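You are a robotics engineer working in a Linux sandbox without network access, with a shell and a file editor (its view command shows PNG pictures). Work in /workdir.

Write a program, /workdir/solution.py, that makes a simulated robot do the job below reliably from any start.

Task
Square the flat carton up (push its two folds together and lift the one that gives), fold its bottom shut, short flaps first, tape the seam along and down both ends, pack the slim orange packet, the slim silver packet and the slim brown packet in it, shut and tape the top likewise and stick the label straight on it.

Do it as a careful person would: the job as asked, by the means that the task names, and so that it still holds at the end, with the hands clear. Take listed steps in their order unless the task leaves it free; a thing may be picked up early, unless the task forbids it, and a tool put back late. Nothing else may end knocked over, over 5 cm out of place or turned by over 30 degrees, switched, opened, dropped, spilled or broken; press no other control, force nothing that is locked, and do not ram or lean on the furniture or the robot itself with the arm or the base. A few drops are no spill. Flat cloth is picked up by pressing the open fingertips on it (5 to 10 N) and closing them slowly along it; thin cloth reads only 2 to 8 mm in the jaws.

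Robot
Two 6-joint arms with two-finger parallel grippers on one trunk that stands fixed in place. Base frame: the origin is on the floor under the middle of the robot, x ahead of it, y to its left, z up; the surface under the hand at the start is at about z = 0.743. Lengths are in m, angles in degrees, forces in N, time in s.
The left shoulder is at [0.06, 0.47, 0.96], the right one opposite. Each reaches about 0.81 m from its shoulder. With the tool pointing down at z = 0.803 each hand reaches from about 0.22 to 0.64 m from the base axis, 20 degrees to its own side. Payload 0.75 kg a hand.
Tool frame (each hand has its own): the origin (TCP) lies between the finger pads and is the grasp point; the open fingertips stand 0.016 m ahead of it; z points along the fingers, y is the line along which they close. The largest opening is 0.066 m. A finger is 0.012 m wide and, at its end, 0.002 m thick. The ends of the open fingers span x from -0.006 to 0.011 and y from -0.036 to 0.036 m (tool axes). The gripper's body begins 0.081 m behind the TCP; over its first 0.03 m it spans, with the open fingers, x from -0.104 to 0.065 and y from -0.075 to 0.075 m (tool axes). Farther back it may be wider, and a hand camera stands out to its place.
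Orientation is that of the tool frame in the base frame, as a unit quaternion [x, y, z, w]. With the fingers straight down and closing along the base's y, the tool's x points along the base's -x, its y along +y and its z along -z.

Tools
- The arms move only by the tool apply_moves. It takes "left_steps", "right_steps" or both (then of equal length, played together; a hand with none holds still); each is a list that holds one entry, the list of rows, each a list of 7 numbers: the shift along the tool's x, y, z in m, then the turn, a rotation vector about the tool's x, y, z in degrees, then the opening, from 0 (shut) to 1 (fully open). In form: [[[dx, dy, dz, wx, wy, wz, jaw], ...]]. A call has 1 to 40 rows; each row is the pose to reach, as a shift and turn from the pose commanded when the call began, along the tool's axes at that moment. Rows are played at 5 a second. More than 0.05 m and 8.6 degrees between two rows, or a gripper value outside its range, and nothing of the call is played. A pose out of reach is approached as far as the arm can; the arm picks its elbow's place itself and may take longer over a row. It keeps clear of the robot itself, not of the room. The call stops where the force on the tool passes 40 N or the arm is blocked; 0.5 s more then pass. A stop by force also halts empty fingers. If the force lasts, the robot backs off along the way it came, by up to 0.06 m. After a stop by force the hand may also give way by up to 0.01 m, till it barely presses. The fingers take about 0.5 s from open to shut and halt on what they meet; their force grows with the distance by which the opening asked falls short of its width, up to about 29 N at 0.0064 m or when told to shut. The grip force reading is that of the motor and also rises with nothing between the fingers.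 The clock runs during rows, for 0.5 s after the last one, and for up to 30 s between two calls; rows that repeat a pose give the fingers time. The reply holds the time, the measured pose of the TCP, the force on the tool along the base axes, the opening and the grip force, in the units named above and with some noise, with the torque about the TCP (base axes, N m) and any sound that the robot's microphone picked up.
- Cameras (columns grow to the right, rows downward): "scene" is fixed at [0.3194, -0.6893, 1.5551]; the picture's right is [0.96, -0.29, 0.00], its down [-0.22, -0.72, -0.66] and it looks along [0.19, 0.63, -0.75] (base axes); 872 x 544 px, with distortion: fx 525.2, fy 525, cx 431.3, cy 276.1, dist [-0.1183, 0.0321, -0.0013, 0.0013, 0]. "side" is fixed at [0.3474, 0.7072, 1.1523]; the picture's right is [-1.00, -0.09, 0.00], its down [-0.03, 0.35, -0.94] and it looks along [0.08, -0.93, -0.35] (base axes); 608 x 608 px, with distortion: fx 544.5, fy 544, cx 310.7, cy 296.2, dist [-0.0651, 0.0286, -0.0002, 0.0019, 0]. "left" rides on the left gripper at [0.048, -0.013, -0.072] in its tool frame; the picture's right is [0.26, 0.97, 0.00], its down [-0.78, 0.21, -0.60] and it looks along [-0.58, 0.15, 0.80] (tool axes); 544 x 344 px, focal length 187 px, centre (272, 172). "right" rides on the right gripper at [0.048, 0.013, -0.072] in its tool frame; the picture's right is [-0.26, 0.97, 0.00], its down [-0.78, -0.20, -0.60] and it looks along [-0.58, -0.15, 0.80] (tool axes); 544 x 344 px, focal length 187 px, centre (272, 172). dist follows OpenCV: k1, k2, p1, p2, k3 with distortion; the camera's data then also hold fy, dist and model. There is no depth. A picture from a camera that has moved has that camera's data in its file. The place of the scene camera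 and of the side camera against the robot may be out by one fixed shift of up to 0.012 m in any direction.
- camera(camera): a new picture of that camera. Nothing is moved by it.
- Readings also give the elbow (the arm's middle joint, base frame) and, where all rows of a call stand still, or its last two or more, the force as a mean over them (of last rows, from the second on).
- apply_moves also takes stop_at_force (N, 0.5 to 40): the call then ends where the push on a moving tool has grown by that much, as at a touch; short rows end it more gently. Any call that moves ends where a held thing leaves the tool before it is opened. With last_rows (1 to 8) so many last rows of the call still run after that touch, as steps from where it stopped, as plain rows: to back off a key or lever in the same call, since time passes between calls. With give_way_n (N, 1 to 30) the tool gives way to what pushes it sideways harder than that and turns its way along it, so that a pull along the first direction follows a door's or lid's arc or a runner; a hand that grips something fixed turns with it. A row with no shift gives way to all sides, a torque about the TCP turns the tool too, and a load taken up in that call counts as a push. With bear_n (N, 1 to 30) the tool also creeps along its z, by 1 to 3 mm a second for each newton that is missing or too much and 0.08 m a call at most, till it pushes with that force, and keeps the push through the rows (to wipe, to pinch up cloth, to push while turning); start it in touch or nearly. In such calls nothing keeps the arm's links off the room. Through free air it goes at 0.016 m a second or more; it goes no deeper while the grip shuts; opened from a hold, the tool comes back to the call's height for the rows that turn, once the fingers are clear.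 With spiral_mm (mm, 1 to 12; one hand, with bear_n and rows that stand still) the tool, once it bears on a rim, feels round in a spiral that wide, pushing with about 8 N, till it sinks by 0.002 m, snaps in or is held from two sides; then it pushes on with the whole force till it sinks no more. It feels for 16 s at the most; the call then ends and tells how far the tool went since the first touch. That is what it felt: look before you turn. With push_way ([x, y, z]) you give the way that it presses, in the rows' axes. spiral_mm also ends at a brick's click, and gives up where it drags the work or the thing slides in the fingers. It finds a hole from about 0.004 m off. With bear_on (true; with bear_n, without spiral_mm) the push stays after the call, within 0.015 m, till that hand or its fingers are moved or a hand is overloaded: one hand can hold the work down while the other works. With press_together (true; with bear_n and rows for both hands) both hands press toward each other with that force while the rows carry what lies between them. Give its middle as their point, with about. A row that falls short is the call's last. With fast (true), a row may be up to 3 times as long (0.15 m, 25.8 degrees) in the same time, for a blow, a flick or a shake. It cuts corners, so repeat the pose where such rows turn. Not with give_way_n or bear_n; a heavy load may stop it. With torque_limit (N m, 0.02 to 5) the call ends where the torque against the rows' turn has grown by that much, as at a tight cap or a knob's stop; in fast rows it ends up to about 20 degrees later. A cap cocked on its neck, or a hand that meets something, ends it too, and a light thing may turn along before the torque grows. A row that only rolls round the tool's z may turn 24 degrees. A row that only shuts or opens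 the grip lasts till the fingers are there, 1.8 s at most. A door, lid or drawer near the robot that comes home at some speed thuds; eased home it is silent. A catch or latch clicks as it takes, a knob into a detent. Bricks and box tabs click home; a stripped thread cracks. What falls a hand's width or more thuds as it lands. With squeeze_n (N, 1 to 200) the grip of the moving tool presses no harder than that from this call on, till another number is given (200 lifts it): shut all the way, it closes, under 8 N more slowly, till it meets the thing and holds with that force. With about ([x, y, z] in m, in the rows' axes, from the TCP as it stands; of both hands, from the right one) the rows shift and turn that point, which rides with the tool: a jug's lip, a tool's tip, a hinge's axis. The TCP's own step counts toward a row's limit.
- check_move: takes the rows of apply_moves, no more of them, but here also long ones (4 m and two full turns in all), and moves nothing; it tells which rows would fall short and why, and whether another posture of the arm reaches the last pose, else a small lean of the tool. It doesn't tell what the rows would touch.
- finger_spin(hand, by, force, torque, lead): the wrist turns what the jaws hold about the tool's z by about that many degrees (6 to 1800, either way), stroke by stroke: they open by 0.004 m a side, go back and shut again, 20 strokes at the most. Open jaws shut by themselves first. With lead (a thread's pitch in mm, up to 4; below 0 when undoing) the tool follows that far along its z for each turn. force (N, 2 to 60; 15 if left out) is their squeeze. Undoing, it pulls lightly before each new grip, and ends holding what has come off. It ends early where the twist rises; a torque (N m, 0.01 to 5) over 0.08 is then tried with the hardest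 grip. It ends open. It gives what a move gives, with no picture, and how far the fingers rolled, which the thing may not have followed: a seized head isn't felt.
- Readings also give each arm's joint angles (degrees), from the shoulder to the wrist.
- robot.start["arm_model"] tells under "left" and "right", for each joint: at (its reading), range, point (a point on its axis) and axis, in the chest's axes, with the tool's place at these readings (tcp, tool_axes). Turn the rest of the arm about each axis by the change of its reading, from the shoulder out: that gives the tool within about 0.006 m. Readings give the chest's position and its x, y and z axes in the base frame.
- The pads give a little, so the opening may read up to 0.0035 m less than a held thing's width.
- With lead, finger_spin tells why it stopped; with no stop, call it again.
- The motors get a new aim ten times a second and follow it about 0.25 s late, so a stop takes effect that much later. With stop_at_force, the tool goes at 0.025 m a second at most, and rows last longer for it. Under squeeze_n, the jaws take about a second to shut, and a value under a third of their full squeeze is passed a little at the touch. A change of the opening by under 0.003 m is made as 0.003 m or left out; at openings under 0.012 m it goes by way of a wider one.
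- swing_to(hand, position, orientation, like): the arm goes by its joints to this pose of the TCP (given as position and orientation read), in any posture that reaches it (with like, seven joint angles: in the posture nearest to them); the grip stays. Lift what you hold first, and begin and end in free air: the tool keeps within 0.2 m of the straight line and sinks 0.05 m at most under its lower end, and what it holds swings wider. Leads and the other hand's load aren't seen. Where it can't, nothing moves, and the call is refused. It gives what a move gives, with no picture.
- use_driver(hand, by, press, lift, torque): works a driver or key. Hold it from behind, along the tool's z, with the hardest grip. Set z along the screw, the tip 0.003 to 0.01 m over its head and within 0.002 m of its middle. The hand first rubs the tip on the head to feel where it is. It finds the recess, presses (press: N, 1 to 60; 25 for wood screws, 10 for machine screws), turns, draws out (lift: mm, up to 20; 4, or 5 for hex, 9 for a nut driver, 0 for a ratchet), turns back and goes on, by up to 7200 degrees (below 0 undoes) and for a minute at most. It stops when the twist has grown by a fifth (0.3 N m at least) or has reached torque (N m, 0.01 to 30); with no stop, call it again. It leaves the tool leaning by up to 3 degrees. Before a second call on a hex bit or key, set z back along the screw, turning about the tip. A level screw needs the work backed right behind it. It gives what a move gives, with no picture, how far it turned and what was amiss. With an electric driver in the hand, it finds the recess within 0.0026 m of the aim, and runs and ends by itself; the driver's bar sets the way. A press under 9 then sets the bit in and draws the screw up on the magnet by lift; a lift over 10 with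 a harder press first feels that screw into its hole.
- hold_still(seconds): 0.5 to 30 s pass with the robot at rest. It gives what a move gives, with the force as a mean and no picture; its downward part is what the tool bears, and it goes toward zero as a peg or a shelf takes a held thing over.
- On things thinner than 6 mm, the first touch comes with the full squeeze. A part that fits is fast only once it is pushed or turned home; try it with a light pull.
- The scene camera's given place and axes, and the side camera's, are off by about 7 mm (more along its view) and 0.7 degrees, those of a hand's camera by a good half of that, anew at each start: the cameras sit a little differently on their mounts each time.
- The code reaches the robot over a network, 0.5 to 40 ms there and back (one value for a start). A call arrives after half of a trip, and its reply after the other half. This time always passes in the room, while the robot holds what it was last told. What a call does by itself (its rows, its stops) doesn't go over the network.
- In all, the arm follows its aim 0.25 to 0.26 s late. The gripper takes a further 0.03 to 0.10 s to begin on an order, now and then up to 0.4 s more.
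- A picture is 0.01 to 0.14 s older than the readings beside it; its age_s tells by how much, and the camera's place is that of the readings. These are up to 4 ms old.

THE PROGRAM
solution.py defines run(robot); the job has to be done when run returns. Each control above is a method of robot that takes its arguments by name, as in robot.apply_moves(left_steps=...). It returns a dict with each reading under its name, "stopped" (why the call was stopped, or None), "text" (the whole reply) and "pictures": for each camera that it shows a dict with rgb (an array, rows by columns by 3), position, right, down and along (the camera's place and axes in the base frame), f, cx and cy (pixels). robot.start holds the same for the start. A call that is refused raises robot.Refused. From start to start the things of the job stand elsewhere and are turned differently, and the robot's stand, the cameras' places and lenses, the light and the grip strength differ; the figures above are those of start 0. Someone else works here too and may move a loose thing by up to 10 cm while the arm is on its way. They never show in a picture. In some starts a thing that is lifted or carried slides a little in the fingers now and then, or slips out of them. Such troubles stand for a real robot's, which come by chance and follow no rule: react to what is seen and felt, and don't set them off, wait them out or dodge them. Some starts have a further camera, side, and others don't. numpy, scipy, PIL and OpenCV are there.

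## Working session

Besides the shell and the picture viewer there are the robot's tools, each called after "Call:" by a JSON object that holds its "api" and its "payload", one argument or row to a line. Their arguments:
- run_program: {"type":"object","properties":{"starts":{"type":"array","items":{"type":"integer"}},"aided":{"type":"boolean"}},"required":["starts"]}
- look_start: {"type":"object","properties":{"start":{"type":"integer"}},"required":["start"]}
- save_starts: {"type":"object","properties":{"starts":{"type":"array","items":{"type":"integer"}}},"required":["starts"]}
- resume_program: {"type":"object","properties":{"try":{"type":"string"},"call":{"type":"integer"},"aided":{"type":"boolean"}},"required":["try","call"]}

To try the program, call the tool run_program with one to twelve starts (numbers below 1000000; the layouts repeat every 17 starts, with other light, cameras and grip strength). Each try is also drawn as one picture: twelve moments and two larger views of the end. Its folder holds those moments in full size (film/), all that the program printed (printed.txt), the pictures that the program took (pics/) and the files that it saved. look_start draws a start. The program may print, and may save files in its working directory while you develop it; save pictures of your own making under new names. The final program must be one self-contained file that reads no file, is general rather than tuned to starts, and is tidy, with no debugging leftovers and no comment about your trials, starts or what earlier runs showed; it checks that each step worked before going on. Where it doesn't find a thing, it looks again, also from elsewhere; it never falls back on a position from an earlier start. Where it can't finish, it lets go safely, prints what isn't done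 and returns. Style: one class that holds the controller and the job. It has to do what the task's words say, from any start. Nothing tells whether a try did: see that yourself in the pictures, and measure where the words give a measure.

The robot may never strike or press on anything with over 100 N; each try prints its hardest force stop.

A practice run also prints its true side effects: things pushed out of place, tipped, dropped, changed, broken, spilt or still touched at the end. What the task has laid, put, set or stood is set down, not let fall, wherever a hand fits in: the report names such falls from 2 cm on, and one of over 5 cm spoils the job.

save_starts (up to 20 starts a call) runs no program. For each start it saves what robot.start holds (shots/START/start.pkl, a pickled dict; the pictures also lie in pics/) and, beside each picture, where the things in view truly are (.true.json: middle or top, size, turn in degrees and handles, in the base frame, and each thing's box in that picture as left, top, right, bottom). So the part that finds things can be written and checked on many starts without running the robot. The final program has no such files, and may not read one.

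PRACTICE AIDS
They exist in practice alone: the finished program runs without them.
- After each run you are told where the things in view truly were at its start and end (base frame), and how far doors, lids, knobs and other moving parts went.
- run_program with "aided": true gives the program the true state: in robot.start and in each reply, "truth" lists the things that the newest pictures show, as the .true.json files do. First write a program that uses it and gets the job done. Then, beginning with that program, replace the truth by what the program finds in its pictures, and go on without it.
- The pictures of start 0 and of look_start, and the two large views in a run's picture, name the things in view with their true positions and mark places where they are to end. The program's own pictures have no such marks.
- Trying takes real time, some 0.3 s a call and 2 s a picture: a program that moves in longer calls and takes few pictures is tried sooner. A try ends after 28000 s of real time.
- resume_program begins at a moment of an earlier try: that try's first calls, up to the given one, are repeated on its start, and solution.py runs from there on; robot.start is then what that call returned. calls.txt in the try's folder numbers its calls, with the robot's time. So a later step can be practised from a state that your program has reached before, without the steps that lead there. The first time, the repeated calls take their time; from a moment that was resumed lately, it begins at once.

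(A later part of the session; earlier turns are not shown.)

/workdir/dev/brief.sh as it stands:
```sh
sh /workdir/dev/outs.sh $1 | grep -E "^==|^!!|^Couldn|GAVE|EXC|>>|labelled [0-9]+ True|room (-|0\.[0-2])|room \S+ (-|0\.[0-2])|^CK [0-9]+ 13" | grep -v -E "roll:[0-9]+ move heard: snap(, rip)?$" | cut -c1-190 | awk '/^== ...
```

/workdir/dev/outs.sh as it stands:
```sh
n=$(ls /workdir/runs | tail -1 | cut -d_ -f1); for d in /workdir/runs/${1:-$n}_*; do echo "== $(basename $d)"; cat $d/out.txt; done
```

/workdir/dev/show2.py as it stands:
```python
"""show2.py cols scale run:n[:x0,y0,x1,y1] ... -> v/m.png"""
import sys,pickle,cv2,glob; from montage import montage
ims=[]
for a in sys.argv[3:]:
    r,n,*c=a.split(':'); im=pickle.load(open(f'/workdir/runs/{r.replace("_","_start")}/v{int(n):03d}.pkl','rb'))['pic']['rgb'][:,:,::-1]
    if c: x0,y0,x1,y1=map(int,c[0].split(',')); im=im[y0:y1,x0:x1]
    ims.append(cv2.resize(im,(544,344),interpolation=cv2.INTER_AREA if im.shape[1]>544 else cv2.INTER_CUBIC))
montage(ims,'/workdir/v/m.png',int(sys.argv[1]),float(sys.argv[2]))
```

Call:
{"api": "run_program", "payload": {
  "starts": [62,63,64,65,66,67,68,69],
  "aided": true
}}

```text
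start 62: the program ran to its end; ended at 1261 s after 797 calls; force stops 0; side effects: none; picture: runs/093_start62/film.png
truly, at the start (base frame, m): flat carton middle [0.347, -0.11, 0.735], turned -88.0 degrees; slim orange packet middle [0.291, 0.182, 0.745], turned 66.0 degrees; flat carton inside top [0.303, -0.111, 0.822], turned -88.0 degrees; slim silver packet middle [0.393, 0.121, 0.745], turned -99.0 degrees; slim brown packet middle [0.48, 0.125, 0.745], turned -94.0 degrees; label middle [0.593, 0.176, 0.809], turned -106.0 degrees; flat carton left wall middle [0.346, -0.075, 0.742], turned to 2.0 degrees (shut 90.0, open 0.0); flat carton left bottom flap middle [0.256, -0.078, 0.742], turned to 0.0 degrees (shut 90.0, open 0.0); flat carton front bottom flap middle [0.254, -0.113, 0.735], turned to 0.0 degrees (shut 90.0, open 0.0); flat carton left top flap middle [0.436, -0.071, 0.742], turned to 0.0 degrees (shut 90.0, open 0.0); flat carton front top flap middle [0.441, -0.106, 0.735], turned to 0.0 degrees (shut 90.0, open 0.0); flat carton back wall middle [0.354, -0.279, 0.745], turned to 178.0 degrees (shut 90.0, open 0.0); flat carton back bottom flap middle [0.26, -0.283, 0.745], turned to 0.0 degrees (shut 90.0, open 0.0); flat carton back top flap middle [0.448, -0.276, 0.745], turned to 0.0 degrees (shut 90.0, open 0.0); flat carton right wall middle [0.355, -0.315, 0.738], turned to 2.0 degrees (shut 90.0, open 0.0); flat carton right bottom flap middle [0.265, -0.318, 0.738], turned to -0.0 degrees (shut 90.0, open 0.0)
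truly, at the end (base frame, m): flat carton middle [0.443, -0.009, 0.786], turned -27.0 degrees; slim orange packet middle [0.436, -0.037, 0.752], turned 153.0 degrees; flat carton inside top [0.403, -0.086, 0.741], turned -27.0 degrees; slim silver packet middle [0.372, -0.134, 0.752], turned -26.0 degrees; slim brown packet middle [0.412, -0.089, 0.752], turned 153.0 degrees; label middle [0.362, -0.11, 0.838], turned -117.0 degrees; flat carton back top flap middle [0.387, -0.126, 0.836], turned to 90.2 degrees (shut 90.0, open 0.0); flat carton back wall middle [0.367, -0.165, 0.786], turned to 91.4 degrees (shut 90.0, open 0.0); flat carton left top flap middle [0.336, -0.05, 0.833], turned to 89.9 degrees (shut 90.0, open 0.0); flat carton front top flap middle [0.423, -0.047, 0.836], turned to 90.2 degrees (shut 90.0, open 0.0); red tape gun middle [0.433, -0.49, 0.762], turned 22.0 degrees; flat carton right top flap middle [0.475, -0.124, 0.833], turned to 89.9 degrees (shut 90.0, open 0.0); flat carton left wall middle [0.297, -0.031, 0.786], turned to 88.6 degrees (shut 90.0, open 0.0); flat carton right wall middle [0.513, -0.143, 0.786], turned to 88.6 degrees (shut 90.0, open 0.0); flat carton back bottom flap middle [0.387, -0.126, 0.735], turned to 90.0 degrees (shut 90.0, open 0.0); flat carton left bottom flap middle [0.336, -0.05, 0.739], turned to 89.7 degrees (shut 90.0, open 0.0)
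truly, parts that move: flat carton left wall turns from 90 (shut) to 0 (open) degrees: 2 at the start, 2 to 135 on the way, 88.6 at the end; flat carton left bottom flap turns from 90 (shut) to 0 (open) degrees: 0 at the start, 0 to 151.3 on the way, 89.7 at the end; flat carton front bottom flap turns from 90 (shut) to 0 (open) degrees: 0 at the start, -0.5 to 90.3 on the way, 90 at the end; flat carton left top flap turns from 90 (shut) to 0 (open) degrees: 0 at the start, 0 to 142.7 on the way, 89.9 at the end; flat carton front top flap turns from 90 (shut) to 0 (open) degrees: 0 at the start, -1.3 to 90.3 on the way, 90.2 at the end; flat carton back wall turns from 90 (shut) to 0 (open) degrees: 178 at the start, 45 to 178 on the way, 91.4 at the end; flat carton back bottom flap turns from 90 (shut) to 0 (open) degrees: 0 at the start, -1.3 to 90.3 on the way, 90 at the end; flat carton back top flap turns from 90 (shut) to 0 (open) degrees: 0 at the start, -0.4 to 90.3 on the way, 90.2 at the end

start 63: the program ran to its end; ended at 1272 s after 770 calls; force stops 0; side effects: none; picture: runs/093_start63/film.png
truly, at the start (base frame, m): flat carton middle [0.34, 0.001, 0.742], turned -61.0 degrees; slim orange packet middle [0.266, 0.249, 0.752], turned -81.0 degrees; flat carton inside top [0.301, -0.021, 0.829], turned -61.0 degrees; slim silver packet middle [0.345, 0.26, 0.752], turned -82.0 degrees; slim brown packet middle [0.44, 0.254, 0.752], turned -91.0 degrees; label middle [0.539, 0.266, 0.815], turned -93.0 degrees; flat carton left wall middle [0.323, 0.032, 0.749], turned to 2.0 degrees (shut 90.0, open 0.0); flat carton left bottom flap middle [0.244, -0.012, 0.749], turned to 0.0 degrees (shut 90.0, open 0.0);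 flat carton front bottom flap middle [0.258, -0.045, 0.742], turned to 0.0 degrees (shut 90.0, open 0.0); flat carton left top flap middle [0.401, 0.076, 0.749], turned to 0.0 degrees (shut 90.0, open 0.0); flat carton front top flap middle [0.422, 0.047, 0.742], turned to 0.0 degrees (shut 90.0, open 0.0); flat carton back wall middle [0.423, -0.147, 0.752], turned to 178.0 degrees (shut 90.0, open 0.0); flat carton back bottom flap middle [0.341, -0.193, 0.752], turned to 0.0 degrees (shut 90.0, open 0.0); flat carton back top flap middle [0.505, -0.101, 0.752], turned to 0.0 degrees (shut 90.0, open 0.0); label feeder middle [0.565, 0.265, 0.778], turned -93.0 degrees; flat carton right wall middle [0.44, -0.178, 0.745], turned to 2.0 degrees (shut 90.0, open 0.0)
truly, at the end (base frame, m): flat carton middle [0.431, 0.001, 0.792], turned -20.0 degrees; slim orange packet middle [0.452, -0.038, 0.758], turned 160.0 degrees; slim silver packet middle [0.376, -0.134, 0.759], turned -20.0 degrees; slim brown packet middle [0.434, -0.091, 0.759], turned 161.0 degrees; label middle [0.367, -0.108, 0.845], turned -109.0 degrees; flat carton back top flap middle [0.384, -0.121, 0.843], turned to 90.2 degrees (shut 90.0, open 0.0); flat carton back wall middle [0.369, -0.162, 0.792], turned to 89.5 degrees (shut 90.0, open 0.0); flat carton front top flap middle [0.416, -0.04, 0.843], turned to 90.2 degrees (shut 90.0, open 0.0); flat carton left top flap middle [0.326, -0.054, 0.839], turned to 89.9 degrees (shut 90.0, open 0.0); flat carton right top flap middle [0.474, -0.108, 0.839], turned to 89.9 degrees (shut 90.0, open 0.0); flat carton left wall middle [0.286, -0.038, 0.792], turned to 90.5 degrees (shut 90.0, open 0.0); label feeder middle [0.565, 0.265, 0.778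], turned -93.0 degrees; flat carton back bottom flap middle [0.384, -0.121, 0.742], turned to 90.0 degrees (shut 90.0, open 0.0); flat carton right wall middle [0.514, -0.123, 0.792], turned to 90.5 degrees (shut 90.0, open 0.0); red tape gun middle [0.571, -0.423, 0.769], turned 10.0 degrees; flat carton front bottom flap middle [0.416, -0.04, 0.742], turned to 90.0 degrees (shut 90.0, open 0.0)
truly, parts that move: flat carton left wall turns from 90 (shut) to 0 (open) degrees: 2 at the start, 2 to 135 on the way, 90.5 at the end; flat carton left bottom flap turns from 90 (shut) to 0 (open) degrees: 0 at the start, 0 to 154.7 on the way, 89.7 at the end; flat carton front bottom flap turns from 90 (shut) to 0 (open) degrees: 0 at the start, 0 to 90.4 on the way, 90 at the end; flat carton left top flap turns from 90 (shut) to 0 (open) degrees: 0 at the start, -0.1 to 142.6 on the way, 89.9 at the end; flat carton front top flap turns from 90 (shut) to 0 (open) degrees: 0 at the start, -0.7 to 90.3 on the way, 90.2 at the end; flat carton back wall turns from 90 (shut) to 0 (open) degrees: 178 at the start, 45 to 178 on the way, 89.5 at the end; flat carton back bottom flap turns from 90 (shut) to 0 (open) degrees: 0 at the start, -1.6 to 90.5 on the way, 90 at the end; flat carton back top flap turns from 90 (shut) to 0 (open) degrees: 0 at the start, -1.5 to 90.3 on the way, 90.2 at the end

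start 64: the program ran to its end; ended at 1259 s after 780 calls; force stops 0; side effects: none; picture: runs/093_start64/film.png
truly, at the start (base frame, m): flat carton middle [0.467, -0.079, 0.745], turned -74.0 degrees; slim orange packet middle [0.31, 0.198, 0.754], turned -93.0 degrees; flat carton inside top [0.424, -0.091, 0.831], turned -74.0 degrees; slim silver packet middle [0.403, 0.145, 0.754], turned -92.0 degrees; slim brown packet middle [0.494, 0.213, 0.754], turned -88.0 degrees; label middle [0.63, 0.18, 0.818], turned -56.0 degrees; flat carton left bottom flap middle [0.371, -0.069, 0.752], turned to 0.0 degrees (shut 90.0, open 0.0); flat carton front bottom flap middle [0.377, -0.104, 0.745], turned to 0.0 degrees (shut 90.0, open 0.0); flat carton left wall middle [0.458, -0.045, 0.752], turned to 2.0 degrees (shut 90.0, open 0.0); flat carton left top flap middle [0.544, -0.021, 0.752], turned to 0.0 degrees (shut 90.0, open 0.0); flat carton front top flap middle [0.557, -0.054, 0.745], turned to 0.0 degrees (shut 90.0, open 0.0); flat carton back bottom flap middle [0.422, -0.268, 0.755], turned to 0.0 degrees (shut 90.0, open 0.0); flat carton back wall middle [0.512, -0.243, 0.755], turned to 178.0 degrees (shut 90.0, open 0.0); flat carton right bottom flap middle [0.435, -0.301, 0.748], turned to -0.0 degrees (shut 90.0, open 0.0); flat carton right wall middle [0.522, -0.277, 0.748], turned to 2.0 degrees (shut 90.0, open 0.0); flat carton back top flap middle [0.603, -0.218, 0.755], turned to 0.0 degrees (shut 90.0, open 0.0)
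truly, at the end (base frame, m): flat carton middle [0.45, -0.013, 0.795], turned -26.0 degrees; slim orange packet middle [0.442, -0.04, 0.762], turned -26.0 degrees; slim silver packet middle [0.383, -0.14, 0.762], turned -25.0 degrees; slim brown packet middle [0.418, -0.092, 0.762], turned -26.0 degrees; label middle [0.377, -0.114, 0.848], turned -115.0 degrees; flat carton back top flap middle [0.395, -0.131, 0.846], turned to 90.2 degrees (shut 90.0, open 0.0); flat carton back wall middle [0.376, -0.17, 0.795], turned to 91.1 degrees (shut 90.0, open 0.0); flat carton left top flap middle [0.343, -0.056, 0.842], turned to 89.9 degrees (shut 90.0, open 0.0); flat carton front top flap middle [0.431, -0.051, 0.846], turned to 90.0 degrees (shut 90.0, open 0.0); flat carton left wall middle [0.304, -0.037, 0.795], turned to 88.9 degrees (shut 90.0, open 0.0); flat carton right top flap middle [0.483, -0.127, 0.842], turned to 89.9 degrees (shut 90.0, open 0.0); red tape gun middle [0.53, -0.469, 0.772], turned 17.0 degrees; flat carton right wall middle [0.522, -0.145, 0.795], turned to 88.9 degrees (shut 90.0, open 0.0); flat carton back bottom flap middle [0.395, -0.131, 0.745], turned to 90.0 degrees (shut 90.0, open 0.0); flat carton left bottom flap middle [0.343, -0.056, 0.748], turned to 89.7 degrees (shut 90.0, open 0.0); flat carton front bottom flap middle [0.431, -0.051, 0.745], turned to 90.0 degrees (shut 90.0, open 0.0)
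truly, parts that move: flat carton left bottom flap turns from 90 (shut) to 0 (open) degrees: 0 at the start, 0 to 148.9 on the way, 89.7 at the end; flat carton front bottom flap turns from 90 (shut) to 0 (open) degrees: 0 at the start, 0 to 90.3 on the way, 90 at the end; flat carton left wall turns from 90 (shut) to 0 (open) degrees: 2 at the start, 2 to 135 on the way, 88.9 at the end; flat carton left top flap turns from 90 (shut) to 0 (open) degrees: 0 at the start, 0 to 142.7 on the way, 89.9 at the end; flat carton front top flap turns from 90 (shut) to 0 (open) degrees: 0 at the start, -0.4 to 90.3 on the way, 90 at the end; flat carton back bottom flap turns from 90 (shut) to 0 (open) degrees: 0 at the start, -1.2 to 90.3 on the way, 90 at the end; flat carton back wall turns from 90 (shut) to 0 (open) degrees: 178 at the start, 45 to 178 on the way, 91.1 at the end; flat carton right bottom flap turns from 90 (shut) to 0 (open) degrees: -0 at the start, -0 to 149.3 on the way, 89.7 at the end

start 65: the program ran to its end; ended at 399 s after 254 calls; force stops 0; side effects: parcel packet broken; picture: runs/093_start65/film.png
truly, at the start (base frame, m): flat carton middle [0.5, -0.123, 0.747], turned -98.0 degrees; slim orange packet middle [0.393, 0.112, 0.757], turned -93.0 degrees; flat carton inside top [0.456, -0.117, 0.834], turned -98.0 degrees; slim silver packet middle [0.487, 0.093, 0.757], turned 81.0 degrees; slim brown packet middle [0.564, 0.087, 0.757], turned -94.0 degrees; label middle [0.647, 0.071, 0.82], turned -93.0 degrees; flat carton left bottom flap middle [0.416, -0.076, 0.754], turned to 0.0 degrees (shut 90.0, open 0.0); flat carton front bottom flap middle [0.407, -0.11, 0.747], turned to 0.0 degrees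 (shut 90.0, open 0.0); flat carton left wall middle [0.505, -0.088, 0.754], turned to 2.0 degrees (shut 90.0, open 0.0); flat carton back bottom flap middle [0.383, -0.278, 0.757], turned to 0.0 degrees (shut 90.0, open 0.0); flat carton right bottom flap middle [0.383, -0.314, 0.75], turned to -0.0 degrees (shut 90.0, open 0.0); label feeder middle [0.673, 0.07, 0.783], turned -93.0 degrees; flat carton back wall middle [0.476, -0.291, 0.757], turned to 178.0 degrees (shut 90.0, open 0.0); flat carton left top flap middle [0.594, -0.101, 0.754], turned to 0.0 degrees (shut 90.0, open 0.0); flat carton right wall middle [0.472, -0.326, 0.75], turned to 2.0 degrees (shut 90.0, open 0.0)
truly, at the end (base frame, m): flat carton middle [0.509, -0.062, 0.792], turned -90.0 degrees; slim orange packet middle [0.393, 0.112, 0.757], turned -93.0 degrees; flat carton inside top [0.465, -0.094, 0.872], turned -90.0 degrees; slim silver packet middle [0.471, 0.116, 0.754], turned 78.0 degrees; slim brown packet middle [0.564, 0.087, 0.757], turned -94.0 degrees; label middle [0.647, 0.071, 0.82], turned -93.0 degrees; flat carton back bottom flap middle [0.417, -0.234, 0.798], turned to -0.1 degrees (shut 90.0, open 0.0); flat carton back wall middle [0.511, -0.233, 0.798], turned to 157.1 degrees (shut 90.0, open 0.0); flat carton left bottom flap middle [0.419, -0.037, 0.841], turned to 0.7 degrees (shut 90.0, open 0.0); flat carton right bottom flap middle [0.421, -0.259, 0.749], turned to 1.2 degrees (shut 90.0, open 0.0); flat carton front bottom flap middle [0.416, -0.062, 0.792], turned to 0.4 degrees (shut 90.0, open 0.0); flat carton left wall middle [0.509, -0.036, 0.842], turned to 22.9 degrees (shut 90.0, open 0.0); flat carton right wall middle [0.511, -0.259,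 0.748], turned to 22.9 degrees (shut 90.0, open 0.0); flat carton back top flap middle [0.605, -0.232, 0.798], turned to 0.0 degrees (shut 90.0, open 0.0); flat carton left top flap middle [0.599, -0.035, 0.841], turned to 0.2 degrees (shut 90.0, open 0.0); flat carton right top flap middle [0.601, -0.258, 0.748], turned to 0.2 degrees (shut 90.0, open 0.0)
truly, parts that move: flat carton left bottom flap turns from 90 (shut) to 0 (open) degrees: 0 at the start, 0 to 0.7 on the way, 0.7 at the end; flat carton front bottom flap turns from 90 (shut) to 0 (open) degrees: 0 at the start, 0 to 0.4 on the way, 0.4 at the end; flat carton left wall turns from 90 (shut) to 0 (open) degrees: 2 at the start, 2 to 79.8 on the way, 22.9 at the end; flat carton back bottom flap turns from 90 (shut) to 0 (open) degrees: 0 at the start, -0.1 to 0 on the way, -0.1 at the end; flat carton right bottom flap turns from 90 (shut) to 0 (open) degrees: -0 at the start, -0 to 1.2 on the way, 1.2 at the end; flat carton back wall turns from 90 (shut) to 0 (open) degrees: 178 at the start, 100.2 to 178 on the way, 157.1 at the end; flat carton left top flap turns from 90 (shut) to 0 (open) degrees: 0 at the start, 0 to 0.5 on the way, 0.2 at the end; flat carton right wall turns from 90 (shut) to 0 (open) degrees: 2 at the start, 2 to 79.8 on the way, 22.9 at the end

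start 66: the program ran to its end; ended at 1394 s after 872 calls; force stops 0; side effects: none; picture: runs/093_start66/film.png
truly, at the start (base frame, m): flat carton middle [0.436, -0.034, 0.741], turned -89.0 degrees; slim orange packet middle [0.339, 0.336, 0.751], turned 85.0 degrees; flat carton inside top [0.392, -0.034, 0.828], turned -89.0 degrees; slim silver packet middle [0.407, 0.246, 0.751], turned -99.0 degrees; slim brown packet middle [0.504, 0.266, 0.751], turned -106.0 degrees; label middle [0.631, 0.202, 0.814], turned -108.0 degrees; flat carton left bottom flap middle [0.346, 0.0, 0.748], turned to 0.0 degrees (shut 90.0, open 0.0); flat carton front bottom flap middle [0.343, -0.035, 0.741], turned to 0.0 degrees (shut 90.0, open 0.0); flat carton left wall middle [0.436, 0.001, 0.748], turned to 2.0 degrees (shut 90.0, open 0.0); flat carton back bottom flap middle [0.345, -0.205, 0.751], turned to 0.0 degrees (shut 90.0, open 0.0); flat carton right bottom flap middle [0.349, -0.24, 0.744], turned to -0.0 degrees (shut 90.0, open 0.0); flat carton back wall middle [0.438, -0.204, 0.751], turned to 178.0 degrees (shut 90.0, open 0.0); flat carton left top flap middle [0.526, 0.002, 0.748], turned to 0.0 degrees (shut 90.0, open 0.0); flat carton right wall middle [0.439, -0.239, 0.744], turned to 2.0 degrees (shut 90.0, open 0.0); flat carton front top flap middle [0.53, -0.033, 0.741], turned to 0.0 degrees (shut 90.0, open 0.0); flat carton back top flap middle [0.532, -0.203, 0.751], turned to 0.0 degrees (shut 90.0, open 0.0)
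truly, at the end (base frame, m): flat carton middle [0.464, 0.0, 0.791], turned -26.0 degrees; slim orange packet middle [0.463, -0.031, 0.758], turned 154.0 degrees; flat carton inside top [0.426, -0.078, 0.747], turned -26.0 degrees; slim silver packet middle [0.405, -0.132, 0.758], turned 155.0 degrees; slim brown packet middle [0.433, -0.081, 0.758], turned -26.0 degrees; label middle [0.39, -0.104, 0.844], turned -115.0 degrees; flat carton back wall middle [0.39, -0.158, 0.791], turned to 90.8 degrees (shut 90.0, open 0.0); flat carton back top flap middle [0.409, -0.119, 0.842], turned to 90.2 degrees (shut 90.0, open 0.0); red tape gun middle [0.453, -0.436, 0.768], turned 25.0 degrees; flat carton left top flap middle [0.356, -0.044, 0.838], turned to 90.5 degrees (shut 90.0, open 0.0); flat carton front top flap middle [0.445, -0.039, 0.842], turned to 90.2 degrees (shut 90.0, open 0.0); flat carton left wall middle [0.317, -0.026, 0.791], turned to 89.2 degrees (shut 90.0, open 0.0); flat carton right top flap middle [0.498, -0.113, 0.838], turned to 90.0 degrees (shut 90.0, open 0.0); flat carton back bottom flap middle [0.409, -0.119, 0.741], turned to 90.0 degrees (shut 90.0, open 0.0); flat carton left bottom flap middle [0.356, -0.044, 0.745], turned to 89.7 degrees (shut 90.0, open 0.0); flat carton right wall middle [0.537, -0.132, 0.791], turned to 89.2 degrees (shut 90.0, open 0.0)
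truly, parts that move: flat carton left bottom flap turns from 90 (shut) to 0 (open) degrees: 0 at the start, 0 to 158.7 on the way, 89.7 at the end; flat carton front bottom flap turns from 90 (shut) to 0 (open) degrees: 0 at the start, 0 to 90.5 on the way, 90 at the end; flat carton left wall turns from 90 (shut) to 0 (open) degrees: 2 at the start, 2 to 135 on the way, 89.2 at the end; flat carton back bottom flap turns from 90 (shut) to 0 (open) degrees: 0 at the start, -0.5 to 90.4 on the way, 90 at the end; flat carton right bottom flap turns from 90 (shut) to 0 (open) degrees: -0 at the start, -0 to 145.2 on the way, 89.7 at the end; flat carton back wall turns from 90 (shut) to 0 (open) degrees: 178 at the start, 45 to 178 on the way, 90.8 at the end; flat carton left top flap turns from 90 (shut) to 0 (open) degrees: 0 at the start, -0.1 to 149.3 on the way, 90.5 at the end; flat carton right wall turns from 90 (shut) to 0 (open) degrees: 2 at the start, 2 to 135 on the way, 89.2 at the end

start 67: the program ran to its end; ended at 1233 s after 766 calls; force stops 0; side effects: none; picture: runs/093_start67/film.png
truly, at the start (base frame, m): flat carton middle [0.492, -0.123, 0.748], turned -95.0 degrees; slim orange packet middle [0.395, 0.132, 0.758], turned -93.0 degrees; flat carton inside top [0.448, -0.119, 0.835], turned -95.0 degrees; slim silver packet middle [0.48, 0.124, 0.758], turned -95.0 degrees; slim brown packet middle [0.563, 0.218, 0.758], turned 84.0 degrees; label middle [0.655, 0.123, 0.822], turned -95.0 degrees; flat carton front bottom flap middle [0.399, -0.115, 0.748], turned to 0.0 degrees (shut 90.0, open 0.0); flat carton left bottom flap middle [0.406, -0.08, 0.755], turned to 0.0 degrees (shut 90.0, open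 0.0); flat carton back bottom flap middle [0.384, -0.284, 0.758], turned to 0.0 degrees (shut 90.0, open 0.0); flat carton left wall middle [0.496, -0.088, 0.755], turned to 2.0 degrees (shut 90.0, open 0.0); flat carton right bottom flap middle [0.385, -0.319, 0.751], turned to -0.0 degrees (shut 90.0, open 0.0); flat carton back wall middle [0.477, -0.292, 0.758], turned to 178.0 degrees (shut 90.0, open 0.0); flat carton right wall middle [0.474, -0.327, 0.751], turned to 2.0 degrees (shut 90.0, open 0.0); flat carton left top flap middle [0.585, -0.096, 0.755], turned to 0.0 degrees (shut 90.0, open 0.0); flat carton front top flap middle [0.586, -0.131, 0.748], turned to 0.0 degrees (shut 90.0, open 0.0); flat carton back top flap middle [0.571, -0.301, 0.758], turned to 0.0 degrees (shut 90.0, open 0.0)
truly, at the end (base frame, m): flat carton middle [0.465, -0.004, 0.799], turned -24.0 degrees; slim orange packet middle [0.47, -0.038, 0.765], turned -24.0 degrees; flat carton inside top [0.43, -0.084, 0.754], turned -24.0 degrees; slim silver packet middle [0.396, -0.132, 0.765], turned -24.0 degrees; slim brown packet middle [0.429, -0.086, 0.765], turned 156.0 degrees; label middle [0.393, -0.11, 0.852], turned -114.0 degrees; flat carton back wall middle [0.393, -0.162, 0.799], turned to 89.2 degrees (shut 90.0, open 0.0); flat carton back top flap middle [0.41, -0.123, 0.849], turned to 90.2 degrees (shut 90.0, open 0.0); flat carton left top flap middle [0.357, -0.052, 0.846], turned to 90.0 degrees (shut 90.0, open 0.0); flat carton front top flap middle [0.448, -0.044, 0.849], turned to 90.2 degrees (shut 90.0, open 0.0); flat carton left wall middle [0.317, -0.034, 0.799], turned to 90.8 degrees (shut 90.0, open 0.0); flat carton right top flap middle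 [0.501, -0.114, 0.846], turned to 90.0 degrees (shut 90.0, open 0.0); flat carton back bottom flap middle [0.41, -0.123, 0.748], turned to 90.0 degrees (shut 90.0, open 0.0); flat carton left bottom flap middle [0.357, -0.052, 0.752], turned to 89.7 degrees (shut 90.0, open 0.0); flat carton right wall middle [0.54, -0.132, 0.799], turned to 90.8 degrees (shut 90.0, open 0.0); red tape gun middle [0.465, -0.566, 0.775], turned 0.0 degrees
truly, parts that move: flat carton front bottom flap turns from 90 (shut) to 0 (open) degrees: 0 at the start, 0 to 90.3 on the way, 90 at the end; flat carton left bottom flap turns from 90 (shut) to 0 (open) degrees: 0 at the start, 0 to 150.1 on the way, 89.7 at the end; flat carton back bottom flap turns from 90 (shut) to 0 (open) degrees: 0 at the start, -0.5 to 90.3 on the way, 90 at the end; flat carton left wall turns from 90 (shut) to 0 (open) degrees: 2 at the start, 2 to 135 on the way, 90.8 at the end; flat carton right bottom flap turns from 90 (shut) to 0 (open) degrees: -0 at the start, -0 to 149.1 on the way, 89.8 at the end; flat carton back wall turns from 90 (shut) to 0 (open) degrees: 178 at the start, 45 to 178 on the way, 89.2 at the end; flat carton right wall turns from 90 (shut) to 0 (open) degrees: 2 at the start, 2 to 135 on the way, 90.8 at the end; flat carton left top flap turns from 90 (shut) to 0 (open) degrees: 0 at the start, 0 to 142.7 on the way, 90 at the end

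start 68: the program ran to its end; ended at 1454 s after 894 calls; force stops 0; side effects: none; picture: runs/093_start68/film.png
truly, at the start (base frame, m): flat carton middle [0.492, -0.134, 0.747], turned -95.0 degrees; slim orange packet middle [0.389, 0.081, 0.757], turned -105.0 degrees; flat carton inside top [0.447, -0.13, 0.834], turned -95.0 degrees; slim silver packet middle [0.479, 0.113, 0.757], turned -95.0 degrees; slim brown packet middle [0.563, 0.106, 0.757], turned -97.0 degrees; label middle [0.654, 0.113, 0.82], turned -95.0 degrees; flat carton left bottom flap middle [0.405, -0.091, 0.754], turned to 0.0 degrees (shut 90.0, open 0.0); flat carton front bottom flap middle [0.398, -0.125, 0.747], turned to 0.0 degrees (shut 90.0, open 0.0); flat carton left wall middle [0.495, -0.099, 0.754], turned to 2.0 degrees (shut 90.0, open 0.0); flat carton back bottom flap middle [0.383, -0.294, 0.757], turned to 0.0 degrees (shut 90.0, open 0.0); flat carton right bottom flap middle [0.384, -0.33, 0.75], turned to -0.0 degrees (shut 90.0, open 0.0); label feeder middle [0.68, 0.11, 0.783], turned -95.0 degrees; flat carton left top flap middle [0.584, -0.107, 0.754], turned to 0.0 degrees (shut 90.0, open 0.0); flat carton back wall middle [0.476, -0.303, 0.757], turned to 178.0 degrees (shut 90.0, open 0.0); flat carton front top flap middle [0.585, -0.142, 0.747], turned to 0.0 degrees (shut 90.0, open 0.0)
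truly, at the end (base frame, m): flat carton middle [0.459, -0.011, 0.797], turned -28.0 degrees; slim orange packet middle [0.469, -0.051, 0.764], turned -28.0 degrees; flat carton inside top [0.418, -0.088, 0.753], turned -28.0 degrees; slim silver packet middle [0.394, -0.139, 0.764], turned -27.0 degrees; slim brown packet middle [0.402, -0.08, 0.764], turned -28.0 degrees; label middle [0.381, -0.108, 0.85], turned -118.0 degrees; flat carton back wall middle [0.377, -0.165, 0.797], turned to 90.2 degrees (shut 90.0, open 0.0); flat carton back top flap middle [0.397, -0.127, 0.848], turned to 90.2 degrees (shut 90.0, open 0.0); flat carton left top flap middle [0.349, -0.051, 0.844], turned to 89.9 degrees (shut 90.0, open 0.0); flat carton front top flap middle [0.438, -0.049, 0.848], turned to 89.9 degrees (shut 90.0, open 0.0); flat carton left wall middle [0.31, -0.031, 0.797], turned to 89.8 degrees (shut 90.0, open 0.0); flat carton right top flap middle [0.487, -0.125, 0.844], turned to 89.9 degrees (shut 90.0, open 0.0); flat carton right wall middle [0.525, -0.146, 0.797], turned to 89.8 degrees (shut 90.0, open 0.0); flat carton left bottom flap middle [0.349, -0.051, 0.751], turned to 89.7 degrees (shut 90.0, open 0.0); red tape gun middle [0.469, -0.56, 0.774], turned 5.0 degrees; flat carton back bottom flap middle [0.397, -0.127, 0.747], turned to 90.0 degrees (shut 90.0, open 0.0)
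truly, parts that move: flat carton left bottom flap turns from 90 (shut) to 0 (open) degrees: 0 at the start, 0 to 151.2 on the way, 89.7 at the end; flat carton front bottom flap turns from 90 (shut) to 0 (open) degrees: 0 at the start, 0 to 90.3 on the way, 90 at the end; flat carton left wall turns from 90 (shut) to 0 (open) degrees: 2 at the start, 2 to 135 on the way, 89.8 at the end; flat carton back bottom flap turns from 90 (shut) to 0 (open) degrees: 0 at the start, -1 to 90.4 on the way, 90 at the end; flat carton right bottom flap turns from 90 (shut) to 0 (open) degrees: -0 at the start, -0 to 148.6 on the way, 89.7 at the end; flat carton left top flap turns from 90 (shut) to 0 (open) degrees: 0 at the start, -0.1 to 142.8 on the way, 89.9 at the end; flat carton back wall turns from 90 (shut) to 0 (open) degrees: 178 at the start, 45 to 178 on the way, 90.2 at the end; flat carton front top flap turns from 90 (shut) to 0 (open) degrees: 0 at the start, -0.6 to 90.3 on the way, 89.9 at the end

start 69: the program ran to its end; ended at 1240 s after 750 calls; force stops 0; side effects: none; picture: runs/093_start69/film.png
truly, at the start (base frame, m): flat carton middle [0.483, -0.062, 0.735], turned -71.0 degrees; slim orange packet middle [0.343, 0.146, 0.745], turned -77.0 degrees; flat carton inside top [0.441, -0.076, 0.822], turned -71.0 degrees; slim silver packet middle [0.423, 0.22, 0.745], turned -80.0 degrees; slim brown packet middle [0.505, 0.226, 0.745], turned -79.0 degrees; label middle [0.613, 0.261, 0.808], turned -101.0 degrees; flat carton left bottom flap middle [0.386, -0.058, 0.742], turned to 0.0 degrees (shut 90.0, open 0.0); flat carton front bottom flap middle [0.394, -0.092, 0.735], turned to 0.0 degrees (shut 90.0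, open 0.0); flat carton left wall middle [0.471, -0.028, 0.742], turned to 2.0 degrees (shut 90.0, open 0.0); flat carton back bottom flap middle [0.449, -0.253, 0.745], turned to 0.0 degrees (shut 90.0, open 0.0); flat carton right bottom flap middle [0.464, -0.285, 0.738], turned to -0.0 degrees (shut 90.0, open 0.0); flat carton back wall middle [0.538, -0.222, 0.745], turned to 178.0 degrees (shut 90.0, open 0.0); flat carton left top flap middle [0.557, 0.001, 0.742], turned to 0.0 degrees (shut 90.0, open 0.0); flat carton front top flap middle [0.572, -0.031, 0.735], turned to 0.0 degrees (shut 90.0, open 0.0); flat carton right wall middle [0.549, -0.256, 0.738], turned to 2.0 degrees (shut 90.0, open 0.0); flat carton back top flap middle [0.626, -0.192, 0.745], turned to 0.0 degrees (shut 90.0, open 0.0)
truly, at the end (base frame, m): flat carton middle [0.452, -0.001, 0.786], turned -23.0 degrees; slim orange packet middle [0.461, -0.036, 0.752], turned -23.0 degrees; flat carton inside top [0.418, -0.081, 0.741], turned -23.0 degrees; slim silver packet middle [0.401, -0.138, 0.752], turned -23.0 degrees; slim brown packet middle [0.421, -0.084, 0.752], turned -24.0 degrees; label middle [0.381, -0.106, 0.838], turned -113.0 degrees; flat carton back wall middle [0.384, -0.161, 0.786], turned to 90.2 degrees (shut 90.0, open 0.0); flat carton back top flap middle [0.401, -0.121, 0.836], turned to 90.2 degrees (shut 90.0, open 0.0); flat carton left top flap middle [0.345, -0.05, 0.832], turned to 90.5 degrees (shut 90.0, open 0.0); flat carton front top flap middle [0.435, -0.041, 0.836], turned to 90.2 degrees (shut 90.0, open 0.0); flat carton left wall middle [0.306, -0.033, 0.786], turned to 89.8 degrees (shut 90.0, open 0.0); flat carton right top flap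 middle [0.49, -0.112, 0.832], turned to 90.0 degrees (shut 90.0, open 0.0); flat carton back bottom flap middle [0.401, -0.121, 0.735], turned to 90.0 degrees (shut 90.0, open 0.0); flat carton left bottom flap middle [0.345, -0.05, 0.739], turned to 89.7 degrees (shut 90.0, open 0.0); flat carton right wall middle [0.53, -0.129, 0.786], turned to 89.8 degrees (shut 90.0, open 0.0); flat carton front bottom flap middle [0.435, -0.041, 0.735], turned to 90.0 degrees (shut 90.0, open 0.0)
truly, parts that move: flat carton left bottom flap turns from 90 (shut) to 0 (open) degrees: 0 at the start, 0 to 155.3 on the way, 89.7 at the end; flat carton front bottom flap turns from 90 (shut) to 0 (open) degrees: 0 at the start, 0 to 90.5 on the way, 90 at the end; flat carton left wall turns from 90 (shut) to 0 (open) degrees: 2 at the start, 2 to 135 on the way, 89.8 at the end; flat carton back bottom flap turns from 90 (shut) to 0 (open) degrees: 0 at the start, -0.9 to 90.5 on the way, 90 at the end; flat carton right bottom flap turns from 90 (shut) to 0 (open) degrees: -0 at the start, -0.1 to 146.4 on the way, 89.7 at the end; flat carton back wall turns from 90 (shut) to 0 (open) degrees: 178 at the start, 45 to 178 on the way, 90.2 at the end; flat carton left top flap turns from 90 (shut) to 0 (open) degrees: 0 at the start, 0 to 149.2 on the way, 90.5 at the end; flat carton front top flap turns from 90 (shut) to 0 (open) degrees: 0 at the start, 0 to 90.3 on the way, 90.2 at the end
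```

```bash
cd /workdir/dev; sh brief.sh 093
```

```text
== 093_start62
!! 104 ['open_carton:1474'] c 0.346,-0.125,0.735 y-87 t0 w2 b0,-0,0,0 t0,-0,0,0
Couldn't open the carton: the carton stays flat
  > pack brown 0 [(0, 170, 20), (0, 0, 20)] l@1330 obst room -0.1 1.0
CK 705 13:seal t 1117.1 c 0.445,-0.003,0.786 y-26 t90 w89 b90,90,90,90 t90,90,90,90
  labelled 797 True score 0.91 true -26,-40,52 0
== 093_start63
!! 366 ['pack_packet:1532', 'pack:1334'] c 0.444,0.001,0.792 y-25 t90 w90 b91,91,90,90 t-0,0,0,0
Couldn't pack the orange packet: the fingers missed the orange packet
CK 682 13:seal t 1126.6 c 0.441,0.005,0.792 y-22 t90 w90 b90,90,90,90 t90,90,90,90
  labelled 770 True score 0.91 true -23,-38,52 1
== 093_start64
!! 369 ['pack_packet:1532', 'pack:1334'] c 0.452,-0.002,0.795 y-25 t90 w89 b90,90,90,90 t-0,0,0,0
Couldn't pack the orange packet: the fingers missed the orange packet
CK 690 13:seal t 1124.4 c 0.455,-0.009,0.795 y-26 t90 w89 b90,90,90,90 t90,90,90,90
  labelled 780 True score 0.77 true -21,-36,52 1
== 093_start65
!! 110 ['open_carton:1474'] c 0.515,-0.066,0.791 y-90 t21 w21 b0,1,0,0 t0,0,1,0
Couldn't open the carton: the carton stays flat
!! 125 ['square_carton:1479', 'square_up:908'] c 0.515,-0.066,0.791 y-90 t21 w21 b0,1,0,0 t0,0,1,0
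Couldn't square it up: the carton was moved
!! 140 ['square_carton:1479', 'square_up:908'] c 0.515,-0.066,0.791 y-90 t21 w21 b0,1,0,0 t0,0,1,0
Couldn't square it up: the carton was moved
!! 155 ['square_carton:1479', 'square_up:908'] c 0.515,-0.066,0.791 y-90 t21 w21 b0,1,0,0 t0,0,1,0
Couldn't square it up: the carton was moved
!! 170 ['square_carton:1478', 'open_carton:1473', 'open_up:873', 'find_lying:817'] c 0.515,-0.066,0.791 y-90 t21 w21 b0,1,0,0 t0,0,1,0
Couldn't square it up: the carton isn't in sight
!! 185 ['square_carton:1479', 'square_up:908', 'find_lying:817'] c 0.515,-0.066,0.791 y-90 t21 w21 b0,1,0,0 t0,0,1,0
Couldn't square it up: the carton isn't in sight
!! 218 ['square_carton:1479', 'square_up:908'] c 0.509,-0.062,0.792 y-90 t22 w23 b1,1,0,-0 t0,0,1,0
Couldn't square it up: the carton was moved
== 093_start66
!! 276 ['seal:1505'] c 0.459,-0.019,0.876 y153 t90 w89 b97,94,90,90 t0,-0,-0,2
Couldn't shut and tape the bottom: the tape has a gap
CK 783 13:seal t 1251.1 c 0.467,0.003,0.791 y-25 t90 w89 b90,90,90,90 t91,90,90,90
  labelled 872 True score 0.81 true -21,-39,52 1
== 093_start67
!! 105 ['open_carton:1474'] c 0.469,-0.168,0.748 y-85 t0 w2 b0,-0,0,0 t0,-0,0,0
Couldn't open the carton: the carton stays flat
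CK 676 13:seal t 1099.0 c 0.468,-0.002,0.799 y-24 t90 w91 b90,90,90,90 t90,90,90,90
  labelled 766 True score 0.55 true -23,-40,53 0
== 093_start68
   >> 427 lift:579 move stopped in row 6 (left hand): the held thing left the tool; the commanded pose is now the measured one
!! 427 ['pack_packet:1532', 'pack:1335', 'lift:579', 'move:509'] c 0.455,-0.007,0.797 y-26 t90 w90 b90,90,90,90 t-0,0,0,0
Couldn't pack the silver packet: stopped in row 6 (left hand): the held thing left the tool; the commanded pose is now the measured one
  > pack brown 0 [(0.03, 190, 24), (0, 0, 20)] l@1332 obst room -1.0 1.0
   >> 640 tape_seam:1258 travel heard: thud
   >> 640 tape_seam:1258 travel stopped in row 9 (right hand): the held thing left the tool; the commanded pose is now the measured one
!! 640 ['seal:1502', 'tape_seam:1258', 'travel:527'] c 0.459,-0.011,0.797 y-27 t90 w90 b90,90,90,90 t90,90,86,89
Couldn't shut and tape the top: stopped in row 9 (right hand): the held thing left the tool; the commanded pose is now the measured one
CK 806 13:seal t 1325.0 c 0.462,-0.011,0.797 y-28 t90 w90 b90,90,90,90 t90,90,90,90
  labelled 894 True score 0.51 true -23,-36,52 0
== 093_start69
CK 660 13:seal t 1092.2 c 0.458,0.001,0.786 y-24 t90 w90 b90,90,90,90 t91,90,90,90
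  labelled 750 True score 0.76 true -24,-38,52 0
```

```bash
cd /workdir/dev; head -24 ../runs/093_start65/out.txt | cut -c1-170; ./L 093_65 86 110 175; ./py show2.py 3 0.8 093_65:90 093_65:88 093_65:89 093_65:110 093_65:108 093_65:109
```

```text
  adjust 0.91 err -0,6,2 0.6 0.6,0.1,-0.1,-3.0,1.1,0.3 1.4,-0.3,0.3,-2.1,-1.5,1.2
CK 79 0:get_bearings t 136.9 c 0.500,-0.123,0.747 y-98 t0 w2 b0,-0,0,0 t0,-0,0,0
  label 89 err -2,2 1.0 score 0.72
CK 89 1:find_feeder t 154.4 c 0.500,-0.123,0.747 y-98 t0 w2 b0,-0,0,0 t0,-0,0,0
  > open_up [10, 10] room 1.0 1.0
  > square_up [10, 10] room 1.0 1.0
  > open_up [10, 10] room 1.0 1.0
  lying 93 err 1,5,2 0.5 skew 2 score 0.50
  lying 110 err 7,14,-42 -1.1 skew 2 score 0.28
!! 110 ['open_carton:1474'] c 0.515,-0.066,0.791 y-90 t21 w21 b0,1,0,0 t0,0,1,0
Couldn't open the carton: the carton stays flat
  lying 121 err 23,118,-42 -9.8 skew 32 score 0.28
CK 121 2:open_carton t 199.2 c 0.515,-0.066,0.791 y-90 t21 w21 b0,1,0,0 t0,0,1,0
  > square_up [10, 45] room 1.0 1.0
  lying 125 err 15,82,-42 -12.0 skew 38 score 0.18
!! 125 ['square_carton:1479', 'square_up:908'] c 0.515,-0.066,0.791 y-90 t21 w21 b0,1,0,0 t0,0,1,0
Couldn't square it up: the carton was moved
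  lying 136 err 17,133,-42 -7.8 skew 32 score 0.20
  > square_up [10, 45] room 1.0 1.0
  lying 140 err -24,91,-42 1.1 skew 41 score 0.18
!! 140 ['square_carton:1479', 'square_up:908'] c 0.515,-0.066,0.791 y-90 t21 w21 b0,1,0,0 t0,0,1,0
Couldn't square it up: the carton was moved
  lying 151 err 24,124,-42 -9.5 skew 32 score 0.18
  > square_up [10, 45] room 1.0 1.0
86 look_from:623 travel | l e 1,0,-0 F -3,2,-2 w66 | c 0.500,-0.123,0.747 y-98 t0 w2 b0,-0,0,0 t0,-0,0,0
87 look_from:625 wait | c 0.500,-0.123,0.747 y-98 t0 w2 b0,-0,0,0 t0,-0,0,0
90 open_up:872 travel | l e -0,1,1 F -4,2,-0 w0 | r e -3,0,0 F -4,-0,-0 w66 | c 0.500,-0.123,0.747 y-98 t0 w2 b0,-0,0,0 t0,-0,0,0
94 open_up:874 move | l e 2,-4,10 F -4,2,6 w0 | r e -1,2,-1 F 1,0,2 w66 | c 0.500,-0.123,0.747 y-98 t0 w2 b0,-0,0,0 t0,-0,0,0
95 open_up:875 move | l e 2,-1,6 F -4,2,4 w0 | r e -0,-1,-1 F -2,-1,0 w66 | c 0.500,-0.123,0.747 y-98 t0 w2 b0,-0,0,0 t0,-0,0,0
96 open_up:876 settle | l e 2,-3,4 F 1,-0,8 w0 | r e -1,1,-0 F -2,-0,-0 w66 | c 0.500,-0.124,0.747 y-98 t0 w2 b0,-0,0,0 t0,-0,0,0
97 open_up:876 settle | l e 2,-3,4 F 4,-2,9 w0 | r e 1,0,-0 F -2,-0,2 w66 | c 0.500,-0.124,0.747 y-98 t0 w2 b0,-0,0,0 t0,-0,0,0
98 open_up:876 settle | l e 0,-2,3 F 4,-5,8 w0 | c 0.500,-0.124,0.747 y-98 t0 w2 b0,-0,0,0 t0,-0,0,0
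99 open_up:877 press | l e -4,-3,2 F 2,12,10 w0 | r e 5,1,1 F -3,-13,1 w66 | c 0.497,-0.122,0.747 y-96 t0 w2 b0,-0,0,0 t0,-0,0,0
100 open_up:879 move | l e -4,-1,2 F 1,19,10 w0 | r e 6,1,5 F -3,-17,0 w66 | c 0.497,-0.122,0.747 y-96 t0 w12 b0,-0,0,0 t0,0,0,0
101 open_up:881 move | l e -4,-2,1 F -2,9,8 w0 | r e 1,2,4 F -1,-7,0 w66 | c 0.495,-0.123,0.747 y-97 t0 w32 b0,-0,0,0 t0,0,0,0
102 open_up:885 move | l e -2,-1,1 F 1,5,7 w0 | r e 4,-4,3 F -4,-8,3 w66 | c 0.499,-0.125,0.748 y-96 t0 w80 b0,-0,0,0 t0,0,0,0
103 open_up:886 wait | c 0.499,-0.125,0.748 y-96 t0 w80 b0,-0,0,0 t0,-0,0,0
104 open_up:888 move | l e -2,-3,1 F 1,-1,8 w0 | r e 1,-1,-1 F 1,-1,2 w66 | c 0.497,-0.124,0.747 y-97 t0 w31 b0,-0,0,0 t0,-0,0,0
105 open_up:890 move | l e -5,6,-14 F 5,-5,-2 w0 | r e -1,-0,1 F -1,0,-1 w66 | c 0.504,-0.099,0.754 y-93 t3 w18 b0,-0,0,0 t0,-0,0,0
106 rise:564 travel | l e 1,1,-4 F -0,0,-2 w0 | r e -0,-1,-0 F -0,0,-2 w66 | c 0.516,-0.065,0.790 y-90 t19 w23 b0,1,0,0 t0,-0,1,0
107 stand_by:573 travel | l e 1,-1,1 F 3,-2,-0 w66 | r e -0,1,0 F 2,-0,0 w66 | c 0.515,-0.066,0.791 y-90 t21 w21 b0,1,0,0 t0,-0,1,0Traceback (most recent call last):
  File "/workdir/dev/show2.py", line 5, in <module>
    r,n,*c=a.split(':'); im=pickle.load(open(f'/workdir/runs/{r.replace("_","_start")}/v{int(n):03d}.pkl','rb'))['pic']['rgb'][:,:,::-1]
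                                        ~~~~^^^^^^^^^^^^^^^^^^^^^^^^^^^^^^^^^^^^^^^^^^^^^^^^^^^^^^^^^^^^^^^^^^^
FileNotFoundError: [Errno 2] No such file or directory: '/workdir/runs/093_start65/v090.pkl'
```

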